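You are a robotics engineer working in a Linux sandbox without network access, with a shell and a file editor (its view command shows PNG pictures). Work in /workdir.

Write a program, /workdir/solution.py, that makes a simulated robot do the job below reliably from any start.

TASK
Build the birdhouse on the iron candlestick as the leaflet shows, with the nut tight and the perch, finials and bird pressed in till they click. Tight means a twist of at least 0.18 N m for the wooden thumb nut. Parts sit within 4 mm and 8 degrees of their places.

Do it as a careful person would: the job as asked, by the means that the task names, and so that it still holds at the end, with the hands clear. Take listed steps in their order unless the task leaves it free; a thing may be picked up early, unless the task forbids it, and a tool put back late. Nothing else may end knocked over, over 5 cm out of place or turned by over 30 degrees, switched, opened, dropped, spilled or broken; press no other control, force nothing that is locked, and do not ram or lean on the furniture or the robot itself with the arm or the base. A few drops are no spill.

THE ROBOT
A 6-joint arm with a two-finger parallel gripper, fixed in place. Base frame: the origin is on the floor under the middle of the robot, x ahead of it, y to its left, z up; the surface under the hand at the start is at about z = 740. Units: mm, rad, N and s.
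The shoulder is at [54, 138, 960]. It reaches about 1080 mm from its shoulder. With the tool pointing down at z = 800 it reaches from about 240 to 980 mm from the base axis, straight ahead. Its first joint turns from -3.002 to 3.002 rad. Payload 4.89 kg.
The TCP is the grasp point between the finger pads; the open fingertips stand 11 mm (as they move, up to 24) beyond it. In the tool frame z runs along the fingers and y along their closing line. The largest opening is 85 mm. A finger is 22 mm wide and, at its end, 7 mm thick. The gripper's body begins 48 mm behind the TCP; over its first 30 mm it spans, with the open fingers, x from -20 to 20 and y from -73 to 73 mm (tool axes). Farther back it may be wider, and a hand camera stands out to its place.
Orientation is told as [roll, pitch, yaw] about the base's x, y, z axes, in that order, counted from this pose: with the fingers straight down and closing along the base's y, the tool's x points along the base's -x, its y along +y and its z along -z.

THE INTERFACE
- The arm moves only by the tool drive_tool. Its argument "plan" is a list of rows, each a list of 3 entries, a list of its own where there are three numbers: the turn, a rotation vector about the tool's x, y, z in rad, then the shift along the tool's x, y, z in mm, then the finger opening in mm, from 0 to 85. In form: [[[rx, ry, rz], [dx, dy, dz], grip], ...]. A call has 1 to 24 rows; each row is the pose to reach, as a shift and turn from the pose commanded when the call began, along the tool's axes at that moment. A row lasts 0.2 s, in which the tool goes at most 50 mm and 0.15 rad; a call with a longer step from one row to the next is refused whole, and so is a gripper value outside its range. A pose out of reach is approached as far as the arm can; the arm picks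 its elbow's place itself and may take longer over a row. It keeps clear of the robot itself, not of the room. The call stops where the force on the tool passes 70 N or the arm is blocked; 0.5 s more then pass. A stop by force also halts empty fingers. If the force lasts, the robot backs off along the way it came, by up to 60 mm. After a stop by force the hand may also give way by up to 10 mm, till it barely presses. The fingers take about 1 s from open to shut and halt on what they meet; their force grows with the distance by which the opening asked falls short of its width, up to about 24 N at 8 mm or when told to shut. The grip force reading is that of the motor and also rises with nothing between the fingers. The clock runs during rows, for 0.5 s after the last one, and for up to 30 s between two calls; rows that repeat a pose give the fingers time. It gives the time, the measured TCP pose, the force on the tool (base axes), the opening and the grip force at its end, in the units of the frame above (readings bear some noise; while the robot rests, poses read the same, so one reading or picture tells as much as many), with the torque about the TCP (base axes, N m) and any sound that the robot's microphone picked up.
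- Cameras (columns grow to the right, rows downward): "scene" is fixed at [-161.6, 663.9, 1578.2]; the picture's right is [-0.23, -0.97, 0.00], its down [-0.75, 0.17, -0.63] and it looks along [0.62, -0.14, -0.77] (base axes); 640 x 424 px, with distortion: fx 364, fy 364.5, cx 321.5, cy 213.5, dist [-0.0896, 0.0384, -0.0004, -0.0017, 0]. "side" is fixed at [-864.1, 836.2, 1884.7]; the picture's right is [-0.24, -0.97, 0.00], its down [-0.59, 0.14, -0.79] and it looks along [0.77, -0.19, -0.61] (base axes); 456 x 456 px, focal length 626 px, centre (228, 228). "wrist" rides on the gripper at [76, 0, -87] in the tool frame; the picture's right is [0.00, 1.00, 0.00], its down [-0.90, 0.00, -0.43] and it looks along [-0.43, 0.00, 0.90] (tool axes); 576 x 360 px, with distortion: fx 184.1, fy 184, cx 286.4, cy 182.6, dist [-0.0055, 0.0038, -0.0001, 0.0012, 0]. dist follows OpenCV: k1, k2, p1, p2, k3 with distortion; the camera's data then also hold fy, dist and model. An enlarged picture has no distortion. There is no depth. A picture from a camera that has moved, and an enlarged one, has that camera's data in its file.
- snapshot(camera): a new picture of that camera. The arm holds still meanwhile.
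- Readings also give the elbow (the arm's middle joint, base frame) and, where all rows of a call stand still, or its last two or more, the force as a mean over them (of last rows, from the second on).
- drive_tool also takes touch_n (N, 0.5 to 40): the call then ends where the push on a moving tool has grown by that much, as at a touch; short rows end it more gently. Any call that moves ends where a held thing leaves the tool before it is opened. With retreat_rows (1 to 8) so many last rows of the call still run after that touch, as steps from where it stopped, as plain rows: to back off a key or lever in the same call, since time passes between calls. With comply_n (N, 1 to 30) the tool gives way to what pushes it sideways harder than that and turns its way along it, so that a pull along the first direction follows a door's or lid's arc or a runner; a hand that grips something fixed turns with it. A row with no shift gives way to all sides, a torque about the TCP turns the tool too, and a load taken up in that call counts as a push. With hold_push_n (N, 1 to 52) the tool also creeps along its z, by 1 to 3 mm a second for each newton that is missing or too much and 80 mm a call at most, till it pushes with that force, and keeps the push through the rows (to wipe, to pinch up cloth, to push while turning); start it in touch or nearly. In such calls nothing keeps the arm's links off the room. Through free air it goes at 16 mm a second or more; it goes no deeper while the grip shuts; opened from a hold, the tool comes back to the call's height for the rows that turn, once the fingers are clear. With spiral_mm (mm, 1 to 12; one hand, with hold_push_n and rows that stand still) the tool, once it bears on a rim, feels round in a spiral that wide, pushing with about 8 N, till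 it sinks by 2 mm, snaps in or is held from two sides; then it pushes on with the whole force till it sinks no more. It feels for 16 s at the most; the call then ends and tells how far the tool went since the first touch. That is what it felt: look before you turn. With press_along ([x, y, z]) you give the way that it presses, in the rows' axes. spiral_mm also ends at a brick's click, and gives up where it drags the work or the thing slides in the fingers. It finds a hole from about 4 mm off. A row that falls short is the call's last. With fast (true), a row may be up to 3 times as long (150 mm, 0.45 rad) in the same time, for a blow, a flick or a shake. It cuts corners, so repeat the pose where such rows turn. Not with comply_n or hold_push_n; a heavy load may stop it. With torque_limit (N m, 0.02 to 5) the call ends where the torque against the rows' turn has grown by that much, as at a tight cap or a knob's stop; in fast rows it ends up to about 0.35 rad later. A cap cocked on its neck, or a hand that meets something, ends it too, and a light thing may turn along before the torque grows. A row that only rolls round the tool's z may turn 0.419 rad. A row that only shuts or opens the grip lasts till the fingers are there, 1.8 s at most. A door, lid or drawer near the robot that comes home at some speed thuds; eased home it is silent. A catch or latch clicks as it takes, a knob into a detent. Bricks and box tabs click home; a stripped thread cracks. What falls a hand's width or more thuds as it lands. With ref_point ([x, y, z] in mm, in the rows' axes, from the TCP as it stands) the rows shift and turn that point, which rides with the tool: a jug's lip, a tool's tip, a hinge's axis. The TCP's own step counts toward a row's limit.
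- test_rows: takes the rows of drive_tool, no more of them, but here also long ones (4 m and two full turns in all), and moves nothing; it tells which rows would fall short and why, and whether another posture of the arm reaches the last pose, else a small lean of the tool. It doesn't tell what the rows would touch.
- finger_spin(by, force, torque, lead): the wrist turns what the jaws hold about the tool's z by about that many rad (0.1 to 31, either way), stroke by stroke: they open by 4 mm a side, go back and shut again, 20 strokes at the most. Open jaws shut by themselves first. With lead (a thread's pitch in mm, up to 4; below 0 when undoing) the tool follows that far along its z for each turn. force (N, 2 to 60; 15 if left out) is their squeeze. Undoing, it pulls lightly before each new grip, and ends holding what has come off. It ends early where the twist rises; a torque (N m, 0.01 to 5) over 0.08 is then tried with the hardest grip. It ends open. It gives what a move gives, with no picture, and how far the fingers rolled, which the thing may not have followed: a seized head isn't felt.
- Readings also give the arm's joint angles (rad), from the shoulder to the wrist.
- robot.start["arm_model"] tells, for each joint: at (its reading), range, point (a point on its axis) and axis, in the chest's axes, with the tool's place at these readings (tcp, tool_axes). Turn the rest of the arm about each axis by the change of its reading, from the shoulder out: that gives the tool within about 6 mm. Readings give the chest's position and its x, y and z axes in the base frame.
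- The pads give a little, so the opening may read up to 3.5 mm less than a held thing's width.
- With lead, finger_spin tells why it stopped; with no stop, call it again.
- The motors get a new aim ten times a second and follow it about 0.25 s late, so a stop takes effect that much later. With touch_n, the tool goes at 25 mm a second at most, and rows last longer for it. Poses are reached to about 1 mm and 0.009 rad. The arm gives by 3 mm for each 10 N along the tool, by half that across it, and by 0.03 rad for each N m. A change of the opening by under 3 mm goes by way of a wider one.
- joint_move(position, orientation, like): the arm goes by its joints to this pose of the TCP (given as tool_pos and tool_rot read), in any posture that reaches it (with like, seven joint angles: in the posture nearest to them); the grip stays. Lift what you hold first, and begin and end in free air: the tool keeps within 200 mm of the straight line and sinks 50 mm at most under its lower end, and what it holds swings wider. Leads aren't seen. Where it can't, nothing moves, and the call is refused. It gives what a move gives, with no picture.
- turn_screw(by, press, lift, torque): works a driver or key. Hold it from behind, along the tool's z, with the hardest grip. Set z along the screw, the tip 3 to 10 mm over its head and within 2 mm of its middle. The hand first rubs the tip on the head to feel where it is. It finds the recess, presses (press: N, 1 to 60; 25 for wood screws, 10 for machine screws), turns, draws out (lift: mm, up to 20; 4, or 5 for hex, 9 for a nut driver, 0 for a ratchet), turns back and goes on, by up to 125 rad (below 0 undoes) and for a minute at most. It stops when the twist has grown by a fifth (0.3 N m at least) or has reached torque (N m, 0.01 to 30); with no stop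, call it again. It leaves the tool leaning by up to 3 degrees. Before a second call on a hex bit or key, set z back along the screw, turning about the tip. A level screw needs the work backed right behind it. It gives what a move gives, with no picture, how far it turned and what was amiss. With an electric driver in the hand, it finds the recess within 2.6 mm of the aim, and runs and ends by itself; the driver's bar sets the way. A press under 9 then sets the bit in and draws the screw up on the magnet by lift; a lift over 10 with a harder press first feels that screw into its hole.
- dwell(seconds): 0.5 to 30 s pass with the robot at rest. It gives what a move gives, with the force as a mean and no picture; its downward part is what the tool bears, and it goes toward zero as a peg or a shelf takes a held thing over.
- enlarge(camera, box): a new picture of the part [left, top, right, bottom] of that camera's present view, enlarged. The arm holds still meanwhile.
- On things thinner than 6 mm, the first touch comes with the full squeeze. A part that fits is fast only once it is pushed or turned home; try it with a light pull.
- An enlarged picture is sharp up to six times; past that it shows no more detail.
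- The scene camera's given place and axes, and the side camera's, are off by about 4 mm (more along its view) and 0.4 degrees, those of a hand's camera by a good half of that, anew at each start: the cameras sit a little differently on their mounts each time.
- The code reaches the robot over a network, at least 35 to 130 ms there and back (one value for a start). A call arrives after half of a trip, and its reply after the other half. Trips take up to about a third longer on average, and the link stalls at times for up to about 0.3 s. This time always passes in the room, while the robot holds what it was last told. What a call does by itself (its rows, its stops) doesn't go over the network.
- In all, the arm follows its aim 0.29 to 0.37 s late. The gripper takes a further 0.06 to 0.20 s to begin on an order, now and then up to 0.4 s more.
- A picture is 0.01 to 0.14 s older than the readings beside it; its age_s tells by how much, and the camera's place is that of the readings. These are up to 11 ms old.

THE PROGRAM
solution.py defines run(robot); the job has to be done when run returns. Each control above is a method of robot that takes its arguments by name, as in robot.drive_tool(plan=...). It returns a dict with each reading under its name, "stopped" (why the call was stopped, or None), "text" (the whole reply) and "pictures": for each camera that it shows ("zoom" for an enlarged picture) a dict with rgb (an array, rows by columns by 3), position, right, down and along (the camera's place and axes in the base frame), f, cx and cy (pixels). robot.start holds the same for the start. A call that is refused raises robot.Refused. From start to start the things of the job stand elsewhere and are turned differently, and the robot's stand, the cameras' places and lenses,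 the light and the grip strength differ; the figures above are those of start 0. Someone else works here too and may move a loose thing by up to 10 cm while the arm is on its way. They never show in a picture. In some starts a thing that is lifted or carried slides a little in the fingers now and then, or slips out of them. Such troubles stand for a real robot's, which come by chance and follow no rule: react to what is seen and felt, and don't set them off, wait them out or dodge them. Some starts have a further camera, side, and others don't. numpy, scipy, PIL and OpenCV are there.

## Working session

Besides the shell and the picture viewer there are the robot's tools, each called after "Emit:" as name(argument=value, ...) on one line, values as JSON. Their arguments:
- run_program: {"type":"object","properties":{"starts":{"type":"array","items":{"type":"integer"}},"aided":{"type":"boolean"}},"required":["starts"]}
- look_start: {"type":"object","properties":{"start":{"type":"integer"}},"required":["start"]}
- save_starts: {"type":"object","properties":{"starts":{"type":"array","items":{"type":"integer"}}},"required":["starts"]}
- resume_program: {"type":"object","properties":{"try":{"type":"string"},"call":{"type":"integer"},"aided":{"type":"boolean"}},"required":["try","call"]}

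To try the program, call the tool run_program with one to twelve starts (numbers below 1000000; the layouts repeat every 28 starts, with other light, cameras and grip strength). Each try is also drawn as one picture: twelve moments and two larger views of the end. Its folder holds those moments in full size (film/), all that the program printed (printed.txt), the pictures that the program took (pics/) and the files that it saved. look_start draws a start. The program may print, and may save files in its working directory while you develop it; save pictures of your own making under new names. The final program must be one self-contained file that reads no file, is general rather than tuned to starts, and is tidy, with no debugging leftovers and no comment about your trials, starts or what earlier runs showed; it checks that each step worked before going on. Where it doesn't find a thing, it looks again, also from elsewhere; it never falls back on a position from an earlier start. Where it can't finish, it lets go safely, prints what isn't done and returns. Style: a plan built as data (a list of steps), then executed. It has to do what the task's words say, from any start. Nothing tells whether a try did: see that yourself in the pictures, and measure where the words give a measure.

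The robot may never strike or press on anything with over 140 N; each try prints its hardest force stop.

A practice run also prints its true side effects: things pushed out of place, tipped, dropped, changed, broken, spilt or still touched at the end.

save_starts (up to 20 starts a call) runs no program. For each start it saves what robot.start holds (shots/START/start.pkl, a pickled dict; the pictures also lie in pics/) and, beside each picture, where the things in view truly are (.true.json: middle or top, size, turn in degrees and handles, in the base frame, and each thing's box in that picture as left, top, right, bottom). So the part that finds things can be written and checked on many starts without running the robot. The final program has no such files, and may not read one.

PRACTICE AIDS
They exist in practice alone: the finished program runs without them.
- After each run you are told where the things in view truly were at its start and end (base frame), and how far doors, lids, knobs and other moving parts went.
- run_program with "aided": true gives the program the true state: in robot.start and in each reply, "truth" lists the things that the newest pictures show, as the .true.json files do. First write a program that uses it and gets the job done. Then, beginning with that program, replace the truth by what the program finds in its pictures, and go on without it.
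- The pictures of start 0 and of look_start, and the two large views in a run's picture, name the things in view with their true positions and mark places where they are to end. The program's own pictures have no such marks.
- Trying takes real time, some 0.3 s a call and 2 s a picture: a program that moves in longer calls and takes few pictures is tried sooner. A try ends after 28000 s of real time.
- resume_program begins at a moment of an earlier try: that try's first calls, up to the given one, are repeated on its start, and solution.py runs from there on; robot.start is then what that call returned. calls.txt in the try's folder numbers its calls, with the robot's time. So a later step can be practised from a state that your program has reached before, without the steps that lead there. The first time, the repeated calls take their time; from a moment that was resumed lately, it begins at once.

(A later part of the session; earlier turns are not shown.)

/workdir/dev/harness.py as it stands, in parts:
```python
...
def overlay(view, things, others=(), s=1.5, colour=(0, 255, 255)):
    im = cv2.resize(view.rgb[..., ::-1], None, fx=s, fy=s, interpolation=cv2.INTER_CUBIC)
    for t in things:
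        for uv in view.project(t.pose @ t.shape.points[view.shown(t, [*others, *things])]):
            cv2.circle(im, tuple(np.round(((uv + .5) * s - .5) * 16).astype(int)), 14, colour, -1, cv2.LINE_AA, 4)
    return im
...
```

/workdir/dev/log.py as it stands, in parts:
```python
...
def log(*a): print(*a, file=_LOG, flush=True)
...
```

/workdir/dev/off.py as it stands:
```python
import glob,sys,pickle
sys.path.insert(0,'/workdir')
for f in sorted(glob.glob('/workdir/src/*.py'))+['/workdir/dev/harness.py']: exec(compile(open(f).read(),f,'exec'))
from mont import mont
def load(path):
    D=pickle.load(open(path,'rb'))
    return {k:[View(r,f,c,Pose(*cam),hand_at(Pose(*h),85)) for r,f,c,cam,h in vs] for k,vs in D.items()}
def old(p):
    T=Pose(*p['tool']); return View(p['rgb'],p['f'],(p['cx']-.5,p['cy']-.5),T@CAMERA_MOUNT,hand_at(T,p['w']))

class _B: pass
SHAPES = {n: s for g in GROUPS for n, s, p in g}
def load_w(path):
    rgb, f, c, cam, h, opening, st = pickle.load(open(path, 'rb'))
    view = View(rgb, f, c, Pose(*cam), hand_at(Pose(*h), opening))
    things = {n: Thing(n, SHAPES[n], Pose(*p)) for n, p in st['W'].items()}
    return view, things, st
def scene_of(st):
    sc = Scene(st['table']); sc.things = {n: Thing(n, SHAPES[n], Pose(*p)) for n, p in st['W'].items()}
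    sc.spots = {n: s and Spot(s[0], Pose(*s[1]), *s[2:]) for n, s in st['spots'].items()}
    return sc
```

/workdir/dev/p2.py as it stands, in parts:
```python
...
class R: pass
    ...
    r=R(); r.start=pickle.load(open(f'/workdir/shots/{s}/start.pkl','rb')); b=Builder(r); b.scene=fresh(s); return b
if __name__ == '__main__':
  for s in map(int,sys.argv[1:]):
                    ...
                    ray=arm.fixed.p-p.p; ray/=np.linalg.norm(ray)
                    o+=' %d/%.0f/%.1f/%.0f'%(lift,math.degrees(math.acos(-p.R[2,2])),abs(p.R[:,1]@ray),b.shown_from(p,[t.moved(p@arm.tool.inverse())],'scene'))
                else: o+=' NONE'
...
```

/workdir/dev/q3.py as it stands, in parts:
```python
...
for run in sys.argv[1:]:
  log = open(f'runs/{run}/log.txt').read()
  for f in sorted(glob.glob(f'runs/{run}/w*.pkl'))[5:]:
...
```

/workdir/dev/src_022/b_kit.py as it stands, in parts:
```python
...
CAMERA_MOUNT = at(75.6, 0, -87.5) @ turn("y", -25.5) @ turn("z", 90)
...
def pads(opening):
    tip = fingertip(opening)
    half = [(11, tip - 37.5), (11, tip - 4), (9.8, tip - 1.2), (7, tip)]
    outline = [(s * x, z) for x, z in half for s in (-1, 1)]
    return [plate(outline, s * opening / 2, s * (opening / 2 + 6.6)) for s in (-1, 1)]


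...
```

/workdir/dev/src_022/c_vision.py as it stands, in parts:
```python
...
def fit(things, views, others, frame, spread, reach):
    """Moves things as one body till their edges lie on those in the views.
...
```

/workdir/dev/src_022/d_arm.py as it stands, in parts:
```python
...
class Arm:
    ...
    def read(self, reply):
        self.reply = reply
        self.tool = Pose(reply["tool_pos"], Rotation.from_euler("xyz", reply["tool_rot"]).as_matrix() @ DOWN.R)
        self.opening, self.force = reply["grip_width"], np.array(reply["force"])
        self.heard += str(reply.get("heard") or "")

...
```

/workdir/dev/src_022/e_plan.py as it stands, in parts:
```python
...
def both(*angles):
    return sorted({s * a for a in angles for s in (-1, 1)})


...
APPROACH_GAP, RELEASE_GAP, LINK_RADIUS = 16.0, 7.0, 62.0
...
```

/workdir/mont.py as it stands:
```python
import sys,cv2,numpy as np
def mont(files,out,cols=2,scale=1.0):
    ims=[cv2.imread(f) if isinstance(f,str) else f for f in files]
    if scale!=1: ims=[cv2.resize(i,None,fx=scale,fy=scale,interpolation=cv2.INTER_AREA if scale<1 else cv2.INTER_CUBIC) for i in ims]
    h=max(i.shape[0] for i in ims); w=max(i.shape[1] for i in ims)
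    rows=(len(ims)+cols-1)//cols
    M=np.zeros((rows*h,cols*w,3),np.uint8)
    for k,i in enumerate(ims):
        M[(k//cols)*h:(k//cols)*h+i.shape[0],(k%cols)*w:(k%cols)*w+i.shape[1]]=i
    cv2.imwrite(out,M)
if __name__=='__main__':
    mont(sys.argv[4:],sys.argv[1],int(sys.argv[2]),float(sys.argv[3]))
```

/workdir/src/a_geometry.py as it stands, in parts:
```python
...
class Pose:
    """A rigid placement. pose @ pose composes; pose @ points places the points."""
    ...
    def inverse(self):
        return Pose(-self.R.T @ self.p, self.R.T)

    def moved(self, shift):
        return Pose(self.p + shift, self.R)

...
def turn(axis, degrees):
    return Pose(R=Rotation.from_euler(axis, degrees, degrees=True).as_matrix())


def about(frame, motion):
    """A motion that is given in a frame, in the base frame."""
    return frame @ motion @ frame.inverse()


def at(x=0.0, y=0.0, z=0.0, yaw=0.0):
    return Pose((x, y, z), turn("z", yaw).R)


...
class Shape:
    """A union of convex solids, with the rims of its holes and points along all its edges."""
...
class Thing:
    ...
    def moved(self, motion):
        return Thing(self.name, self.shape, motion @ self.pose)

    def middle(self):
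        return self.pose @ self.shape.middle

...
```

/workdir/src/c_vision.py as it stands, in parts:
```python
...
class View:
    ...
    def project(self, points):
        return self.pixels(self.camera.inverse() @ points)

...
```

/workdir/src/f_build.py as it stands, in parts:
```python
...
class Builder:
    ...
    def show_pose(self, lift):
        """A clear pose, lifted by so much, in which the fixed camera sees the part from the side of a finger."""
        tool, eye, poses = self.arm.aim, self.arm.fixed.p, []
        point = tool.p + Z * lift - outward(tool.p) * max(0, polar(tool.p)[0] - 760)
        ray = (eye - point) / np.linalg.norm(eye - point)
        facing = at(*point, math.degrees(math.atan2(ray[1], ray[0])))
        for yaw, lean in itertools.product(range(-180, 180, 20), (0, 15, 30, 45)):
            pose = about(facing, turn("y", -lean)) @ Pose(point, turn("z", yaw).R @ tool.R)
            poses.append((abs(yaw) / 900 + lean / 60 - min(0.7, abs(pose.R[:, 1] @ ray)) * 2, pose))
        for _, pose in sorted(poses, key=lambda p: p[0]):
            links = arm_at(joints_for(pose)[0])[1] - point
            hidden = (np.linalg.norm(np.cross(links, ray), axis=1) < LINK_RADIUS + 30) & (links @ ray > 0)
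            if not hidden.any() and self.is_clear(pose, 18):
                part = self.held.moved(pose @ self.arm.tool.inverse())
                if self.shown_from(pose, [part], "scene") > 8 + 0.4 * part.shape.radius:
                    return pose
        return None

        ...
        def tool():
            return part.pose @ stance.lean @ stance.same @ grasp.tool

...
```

```bash
cd /workdir && python3 - <<'E'
p='src/f_build.py'; s=open(p).read()
s=s.replace('''        facing = at(*point, math.degrees(math.atan2(ray[1], ray[0])))
        for yaw, lean in itertools.product(range(-180, 180, 20), (0, 15, 30, 45)):
            pose = about(facing, turn("y", -lean)) @ Pose(point, turn("z", yaw).R @ tool.R)
            poses.append((abs(yaw) / 900 + lean / 60 - min(0.7, abs(pose.R[:, 1] @ ray)) * 2, pose))
''','''        facing = at(*point, math.degrees(math.atan2(ray[1], ray[0])))
        for yaw, lean, aside in itertools.product(range(-180, 180, 20), (0, 15, 30, 45), both(0, 25)):
            pose = about(facing, turn("yx", (-lean, aside))) @ Pose(point, turn("z", yaw).R @ tool.R)
            poses.append((abs(yaw) / 900 + math.hypot(lean, aside) / 60 - min(0.7, abs(pose.R[:, 1] @ ray)) * 2, pose))
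''').replace("< LINK_RADIUS + 30)","< LINK_RADIUS + 10)")
open(p,'w').write(s)
E
sed -i 's/math.acos(-p.R\[2,2\])/math.acos(min(1,-p.R[2,2]))/' dev/p2.py
(timeout 500 python3 -u dev/p2.py 3 6 1 0 5 9 10 > /tmp/a.txt 2>&1 &  timeout 500 python3 -u dev/p2.py 2 7 8 11 4 12 13 > /tmp/b.txt 2>&1; wait); cat /tmp/a.txt /tmp/b.txt
```

```text
3 t8 flr 40/15/0.8/633 40/15/0.8/632 | nut 40/29/0.8/22 40/15/0.8/21 | bae 40/15/0.9/592 40/15/0.9/596 | fre 60/39/1.0/346 40/25/0.8/629 | wa2 40/25/0.6/151 40/15/0.8/157 | wa1 40/30/0.8/155 40/15/0.8/156 | peh 40/30/0.7/41 40/76/0.7/45 | pi1 40/51/0.7/39 40/35/0.7/30 | pi6 40/41/0.7/34 40/28/0.8/40 | rof 40/30/0.7/499 40/15/0.7/498 | fi1 40/15/0.7/40 40/15/0.7/44 | fi2 40/12/0.7/20 40/16/0.8/20 | bid 40/15/0.8/61 40/15/0.8/76
6 t8 flr 40/15/0.8/574 40/15/0.7/575 | nut 40/30/0.7/21 40/15/0.7/23 | bae 40/25/0.7/587 40/25/0.7/589 | fre 90/32/0.7/617 40/32/0.7/624 | wa1 90/25/0.6/120 40/0/0.6/149 | wa2 60/45/0.9/159 40/0/0.6/149 | peh 40/30/0.7/38 40/76/0.9/73 | pi1 40/41/0.7/34 40/35/0.6/31 | pi6 40/38/0.7/34 40/25/0.7/29 | rof 40/30/0.8/495 40/0/0.6/434 | fi1 40/15/0.8/20 40/15/0.7/28 | fi2 40/15/0.8/20 40/15/0.8/21 | bid 40/15/0.8/54 40/0/0.7/49
1 t7 flr 40/15/0.7/559 40/0/0.6/576 | nut 40/15/0.7/19 40/15/0.8/20 | bae 40/20/0.7/587 | fre 40/20/0.7/616 40/20/0.7/612 | wa1 40/25/0.5/135 40/0/0.7/120 | wa2 40/12/0.5/125 40/12/0.7/151 | peh 40/34/0.6/34 40/76/0.9/46 | pi1 40/35/0.7/35 40/38/0.8/37 | pi6 40/15/0.7/34 40/15/0.6/28 | rof 40/0/0.7/299 40/0/0.7/300 | fi1 40/37/0.7/31 40/12/0.6/24 | fi2 40/30/0.8/25 40/15/0.7/38 | bid 40/15/0.7/26 40/0/0.7/35
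0 t7 flr 40/15/0.7/604 40/0/0.7/617 | nut 40/0/0.6/24 40/0/0.7/19 | bae 40/0/0.5/255 40/0/0.7/589 | fre 40/0/0.6/278 40/0/0.7/347 | wa1 40/0/0.7/139 40/0/0.8/152 | wa2 40/0/0.7/144 40/0/0.7/148 | peh 40/35/0.6/31 40/76/0.8/77 | pi1 40/35/0.8/32 40/35/0.7/34 | pi6 40/0/0.7/34 40/15/0.8/34 | rof 40/25/0.6/400 40/0/0.8/440 | fi1 40/30/0.7/27 40/0/0.7/26 | fi2 40/30/0.8/24 40/0/0.6/31 | bid 40/15/0.7/43 40/0/0.8/40
5 t7 flr 40/0/0.8/602 40/0/0.8/628 | nut 40/0/0.7/27 40/0/0.7/25 | bae 40/45/0.8/296 40/45/0.7/555 | fre 60/47/0.9/613 40/15/0.7/331 | wa1 40/0/0.8/161 40/0/0.8/152 | wa2 40/24/0.8/151 40/42/0.7/170 | peh 40/30/0.8/46 40/76/0.4/84 | pi1 40/35/0.7/35 40/35/0.7/38 | pi6 40/15/0.8/34 40/15/0.7/43 | rof 40/0/0.8/502 40/0/0.8/519 | fi1 40/0/0.8/37 40/0/0.8/38 | fi2 40/0/0.8/38 40/0/0.8/39 | bid 40/0/0.9/77 40/0/0.7/91
9 t6 flr 40/0/0.7/615 40/0/0.9/586 | nut 40/0/0.8/20 40/0/0.8/26 | bae 40/41/0.7/308 40/41/0.7/560 | fre 40/30/0.8/351 40/30/0.8/334 | wa1 40/0/0.6/141 40/0/0.9/130 | wa2 40/0/0.7/152 40/0/0.9/130 | peh 40/30/0.7/40 40/76/0.5/83 | pi1 40/35/0.7/38 40/35/0.8/38 | pi6 40/0/0.8/37 40/15/0.8/38 | rof 40/0/0.9/510 40/0/0.9/376 | fi1 40/16/0.8/20 40/12/0.8/34 | fi2 40/15/0.8/19 40/0/0.8/39 | bid 40/0/0.7/40 40/0/0.8/71
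10 t7 flr 40/0/0.8/618 40/0/0.8/561 | nut 40/25/0.5/32 40/0/0.8/24 | bae 40/25/0.8/310 40/25/0.7/536 | fre 40/10/0.8/360 40/10/0.7/601 | wa1 40/0/0.7/145 40/0/0.9/162 | wa2 40/0/0.7/123 40/15/0.9/158 | peh 40/30/0.7/48 40/76/0.6/82 | pi1 40/35/0.6/31 40/35/0.9/35 | pi6 40/15/0.8/30 40/25/0.8/35 | rof 40/0/0.7/433 40/0/0.9/509 | fi1 40/12/0.8/28 40/12/0.7/37 | fi2 40/0/0.8/34 40/0/0.8/32 | bid 40/0/0.8/65 40/0/0.7/83
2 t8 flr 40/15/0.7/626 40/15/0.7/622 | nut 40/15/0.8/24 40/15/0.7/27 | bae 40/15/0.8/306 40/15/0.8/590 | fre 40/0/0.7/350 40/0/0.8/352 | wa1 40/15/0.7/144 40/0/0.7/148 | wa2 40/15/0.7/144 40/30/0.9/158 | peh 40/30/0.8/47 40/76/0.6/82 | pi1 40/51/0.7/32 40/35/0.8/32 | pi6 40/28/0.8/36 40/15/0.7/36 | rof 40/25/0.7/435 40/0/0.8/498 | fi1 40/0/0.6/33 40/0/0.7/23 | fi2 40/0/0.6/35 40/0/0.7/34 | bid 40/0/0.7/48 40/0/0.8/61
7 t7 flr 40/0/0.8/548 40/0/0.7/621 | nut 40/0/0.7/20 40/0/0.8/24 | bae 40/32/0.8/593 40/32/0.9/569 | fre 40/20/0.9/640 40/20/0.8/603 | wa1 40/50/0.9/94 40/0/0.8/154 | wa2 40/29/0.3/132 40/0/0.8/155 | peh 40/30/0.7/44 40/76/0.9/57 | pi1 40/35/0.7/38 40/35/0.6/37 | pi6 40/0/0.7/37 40/15/0.8/37 | rof 40/0/0.8/355 40/0/0.7/513 | fi1 40/15/0.8/28 40/0/0.8/34 | fi2 40/12/0.7/28 40/12/0.8/41 | bid 40/0/0.7/42 40/0/0.7/72
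8 t9 flr 40/15/0.7/640 40/0/0.7/461 | nut 40/0/0.6/21 40/0/0.6/25 | bae 40/49/0.8/266 | fre 40/15/0.6/309 40/15/0.7/348 | wa2 40/29/0.6/145 40/0/0.7/141 | wa1 60/50/0.9/171 40/12/0.8/155 | peh 40/33/0.7/34 40/76/0.8/45 | pi1 40/35/0.8/33 40/35/0.7/31 | pi6 40/15/0.8/36 40/15/0.7/32 | rof 40/15/0.8/439 40/15/0.8/444 | fi1 40/32/0.6/21 40/24/0.8/19 | fi2 40/30/0.7/34 40/0/0.7/31 | bid 40/8/0.6/29 40/8/0.7/59
11 t7 flr 40/15/0.7/607 40/0/0.7/547 | nut 40/15/0.7/19 40/0/0.7/21 | bae 40/37/0.7/296 40/30/0.7/582 | fre 40/0/0.6/276 40/0/0.7/347 | wa1 40/0/0.7/158 40/0/0.7/143 | wa2 40/0/0.8/155 40/15/0.7/146 | peh 40/33/0.7/37 40/76/0.5/46 | pi1 40/35/0.7/39 40/12/0.7/30 | pi6 40/0/0.7/32 40/15/0.8/32 | rof 40/0/0.7/437 40/0/0.7/440 | fi1 40/30/0.7/33 40/0/0.6/33 | fi2 40/30/0.7/33 40/0/0.6/32 | bid 40/15/0.7/49 40/0/0.8/43
4 t7 flr 40/0/0.8/595 40/0/0.8/629 | nut 40/15/0.8/24 40/0/0.8/22 | bae 40/15/0.9/307 40/15/0.8/589 | fre 40/0/0.7/352 40/0/0.8/354 | wa1 40/0/0.7/148 40/0/0.8/156 | wa2 40/0/0.7/150 40/50/1.0/172 | peh 40/30/0.7/48 40/76/0.7/79 | pi1 40/37/0.7/31 40/35/0.8/37 | pi6 40/23/0.7/34 40/15/0.8/37 | rof 40/0/0.7/299 40/0/0.8/508 | fi1 40/0/0.8/32 40/0/0.7/36 | fi2 40/0/0.7/34 40/0/0.8/36 | bid 40/0/0.8/69 40/0/0.8/72
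12 t6 flr 40/0/0.6/571 40/0/0.7/624 | nut 40/0/0.7/20 40/0/0.7/24 | bae 40/0/0.7/236 40/0/0.7/582 | fre 40/0/0.7/323 40/0/0.7/351 | wa1 40/0/0.7/144 40/0/0.7/149 | wa2 40/0/0.7/144 40/15/0.8/158 | peh 40/35/0.8/46 40/76/0.5/36 | pi1 40/35/0.8/42 40/16/0.8/37 | pi6 40/0/0.8/34 40/15/0.9/34 | rof 40/0/0.8/497 40/0/0.7/497 | fi1 40/15/0.6/32 40/0/0.8/27 | fi2 40/15/0.6/31 40/0/0.7/26 | bid 40/0/0.6/40 40/0/0.7/52
13 t8 flr 40/0/0.7/578 40/0/0.8/573 | nut 40/0/0.7/21 40/0/0.7/19 | bae 40/30/0.8/587 | fre 40/30/0.7/336 40/0/0.7/350 | wa1 40/15/0.8/153 40/0/0.8/160 | wa2 40/15/0.8/152 40/0/0.8/153 | peh 40/30/0.8/44 40/76/0.5/83 | pi1 40/35/0.6/29 40/35/0.8/34 | pi6 40/15/0.8/32 40/0/0.7/34 | rof 40/15/0.7/498 40/0/0.6/399 | fi1 40/12/0.7/20 40/12/0.7/28 | fi2 40/0/0.7/21 40/0/0.7/33 | bid 40/0/0.8/62 40/0/0.7/60
```

```bash
cd /workdir && cat > dev/q12.py <<'E'
exec(open('dev/off.py').read())
ims=[]
for run in sys.argv[1:]:
    m,fx=pickle.load(open(f'runs/{run}/recal.pkl','rb')); m=Pose(*m); fx=Pose(*fx)
    for f in sorted(glob.glob(f'runs/{run}/s0*.pkl'))[1:]:
        far,T,st=load_w(f); n=int(f[-8:-4]); near,_,_=load_w(f'runs/{run}/w{n-1:04d}.pkl')
        tool=far.hand.pose; far.camera=fx; near.camera=tool@CAMERA_MOUNT@m
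        op=pickle.load(open(f,'rb'))[5]; fingers=Thing('fingers',Shape(pads(op)),tool); part=T[st['held']]
        mo,q=fit([fingers],[far],[part],tool,(1.5,1.5,1.5,.1,.1,.1),2.5)
        fr=tool@at(z=15); oth=[t for t in T.values() if t is not part]
        res=[fit([part.moved(about(fr,sl))],[near,far],oth,about(fr,sl)@fr,(4,1,4,1.5,8,3),r)+(about(fr,sl),) for sl,r in [(Pose(),3)]+[(turn('y',a),5) for a in (-12,12)]]
        mo2,q2,s0=max(res,key=lambda r:r[1])
        print(run,n,part.name,'fingers',(tool.inverse()@mo@tool).p,'%.2f'%q,'| part',fr.inverse()@mo2@s0@fr,' '.join('%.2f'%r[1] for r in res))
        c=far.project(part.middle()); im=overlay(far,[fingers,part.moved(mo2@s0)],s=1); ims.append(cv2.resize(im,(400,265)))
while len(ims)%4: ims.append(ims[0]*0)
cv2.imwrite('pics/m.png',np.vstack([np.hstack(ims[i:i+4]) for i in range(0,len(ims),4)]))
E
python3 dev/q12.py 022_start5 022_start6 022_start3
```

```text
022_start5 47 picket 1 fingers [-0.13 -0.01  0.45] 0.95 | part <[-0.11  0.03 -0.53] [ 0.13 -0.   -0.92]> 0.92 0.37 0.49
022_start5 107 perch fingers [ 0.69  0.27 -0.14] 0.77 | part <[-0.01  0.08 -0.72] [-0.06  0.42 -0.36]> 0.58 0.40 0.36
022_start5 149 wall 1 fingers [ 0.3  -0.01  0.09] 0.85 | part <[-0.48  0.31  0.29] [-0.74  0.68 -0.51]> 0.67 0.22 0.29
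022_start5 196 finial 1 fingers [ 0.43  0.21 -0.22] 0.79 | part <[-0.01 -0.   -0.53] [-0.13 -1.07 -0.02]> 0.73 0.54 0.62
022_start5 228 picket 4 fingers [ 0.2  -0.22  0.54] 0.95 | part <[ 0.67  0.01 -0.55] [ 0.01  0.63 -0.2 ]> 0.91 0.46 0.36
022_start5 259 bird fingers [-0.01  0.02 -0.13] 0.84 | part <[-0.02 -0.01 -0.21] [ 0.19 -0.41 -0.41]> 0.84 0.51 0.48
022_start5 316 back gable fingers [ 0.1  -0.23 -0.15] 0.92 | part <[ 0.73  0.25 -0.74] [ 0.57 -0.24  0.42]> 0.84 0.20 0.22
022_start5 346 nut fingers [ 0.36 -0.04  0.14] 0.71 | part <[-1.03  0.03  0.34] [-0.12  1.94 -0.07]> 0.76 0.50 0.76
022_start6 72 perch fingers [ 0.34 -0.08  0.07] 0.92 | part <[-0.    0.03 -0.31] [-0.08  0.88 -0.3 ]> 0.65 0.40 0.26
022_start6 141 finial 1 fingers [-0.32 -0.18  0.39] 0.96 | part <[-0.04 -0.01  0.29] [-0.01 -0.09 -0.  ]> 0.79 0.55 0.45
022_start6 199 bird fingers [-0.17 -0.09  0.2 ] 0.97 | part <[ 0.55 -0.04 -0.14] [0.16 0.56 0.17]> 0.81 0.52 0.52
022_start6 265 back gable fingers [0.07 0.04 0.5 ] 0.92 | part <[0.16 0.36 0.15] [ 0.82 -0.25  0.69]> 0.89 0.16 0.20
022_start3 192 back gable fingers [-0.33 -0.37 -0.28] 0.91 | part <[-0.14 -0.18 -1.15] [-1.2   0.06 -0.18]> 0.74 0.21 0.19
```

View /workdir/pics/m.png

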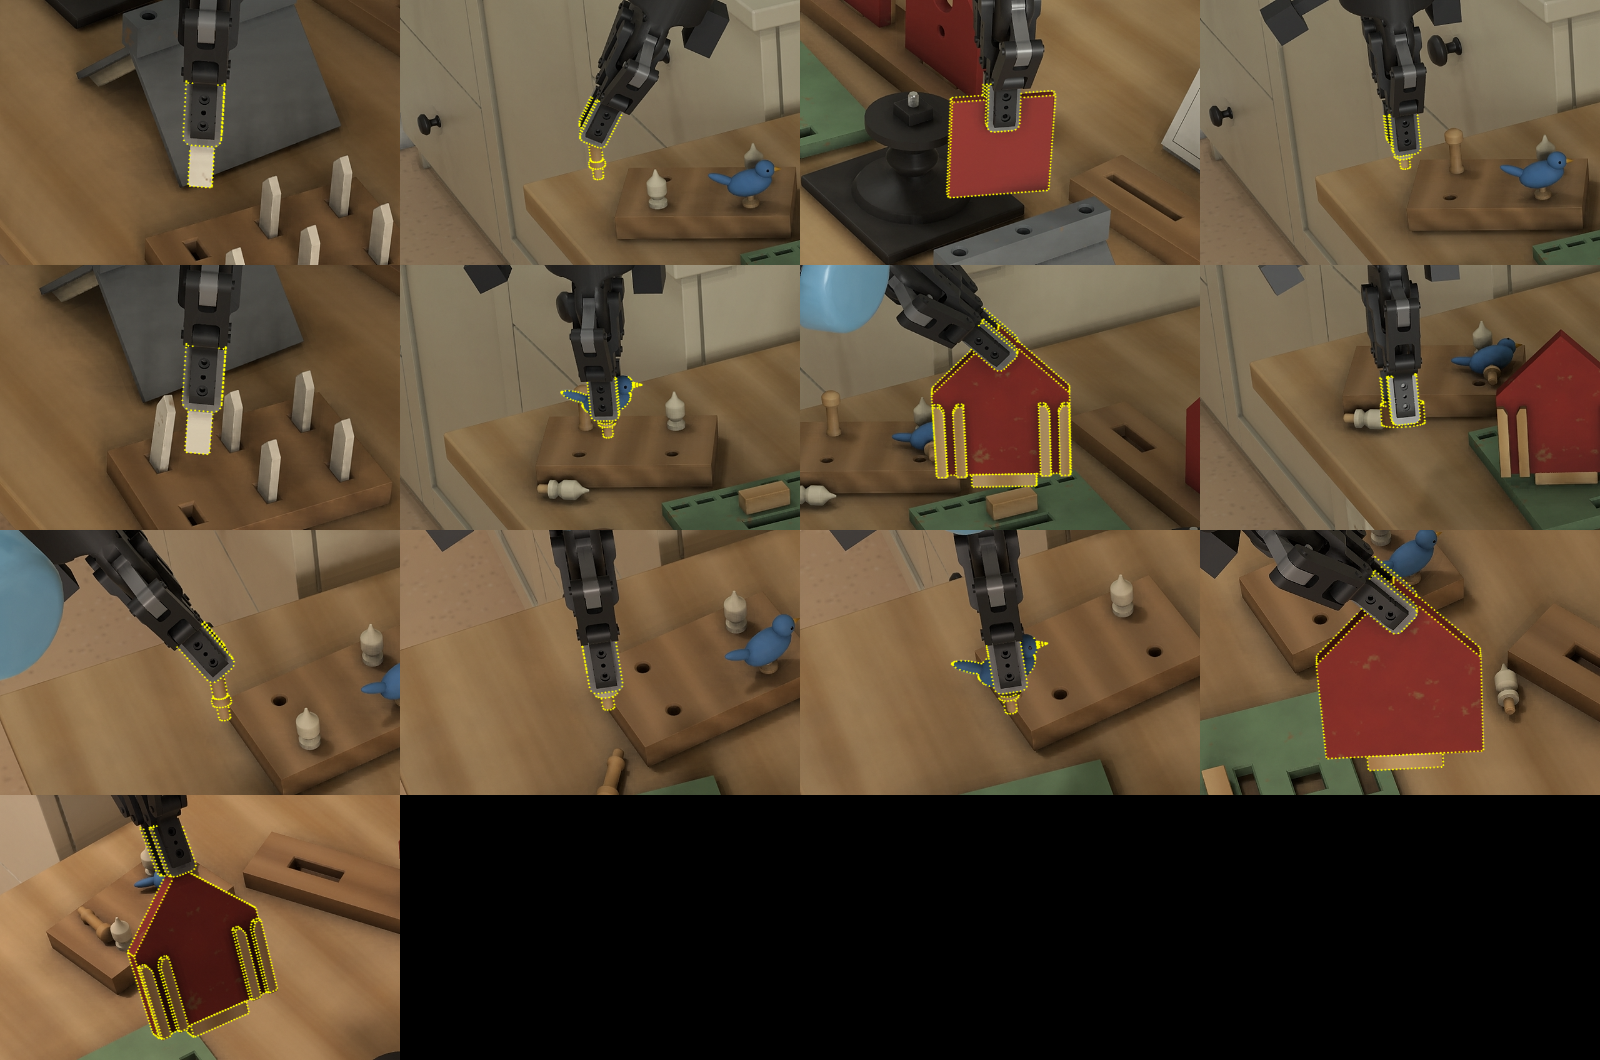

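```bash
cd /workdir && grep -h "DROP\|SCANS" runs/022_start3/log.txt runs/022_start5/log.txt runs/022_start6/log.txt | paste - - | cut -c1-70 | column -c 200; cat > dev/q13.py <<'E'
exec(open('dev/off.py').read())
def cases(runs):
    for run in runs:
        m=CAMERA_MOUNT@Pose(*pickle.load(open(f'runs/{run}/recal.pkl','rb'))[0])
        for l in open(f'runs/{run}/log.txt'):
            if l.startswith('SCANS'):
                w=l.split()[1:]; calls=[int(x) for x in w if x.isdigit() and int(x)>9]; name=' '.join(w[:len(w)-len(calls)])
                V=[load_w(f'runs/{run}/w{c:04d}.pkl') for c in calls]
                for v,_,_ in V: v.camera=v.hand.pose@m
                yield run,name,[v for v,_,_ in V],V[-1][1],V[-1][2]
if __name__=='__main__':
    ims=[]
    for run,name,views,T,st in cases(['022_start3','022_start5','022_start6']):
        im=cv2.resize(views[1].rgb[::-1,::-1,::-1],(440,275)); cv2.putText(im,run[-1]+' '+name,(5,18),0,.6,(0,255,255),2); ims.append(im)
    while len(ims)%4: ims.append(ims[0]*0)
    cv2.imwrite('pics/m.jpg',np.vstack([np.hstack(ims[i:i+4]) for i in range(0,len(ims),4)]))
E
python3 dev/q13.py
```

```text
bash: column: command not found
```

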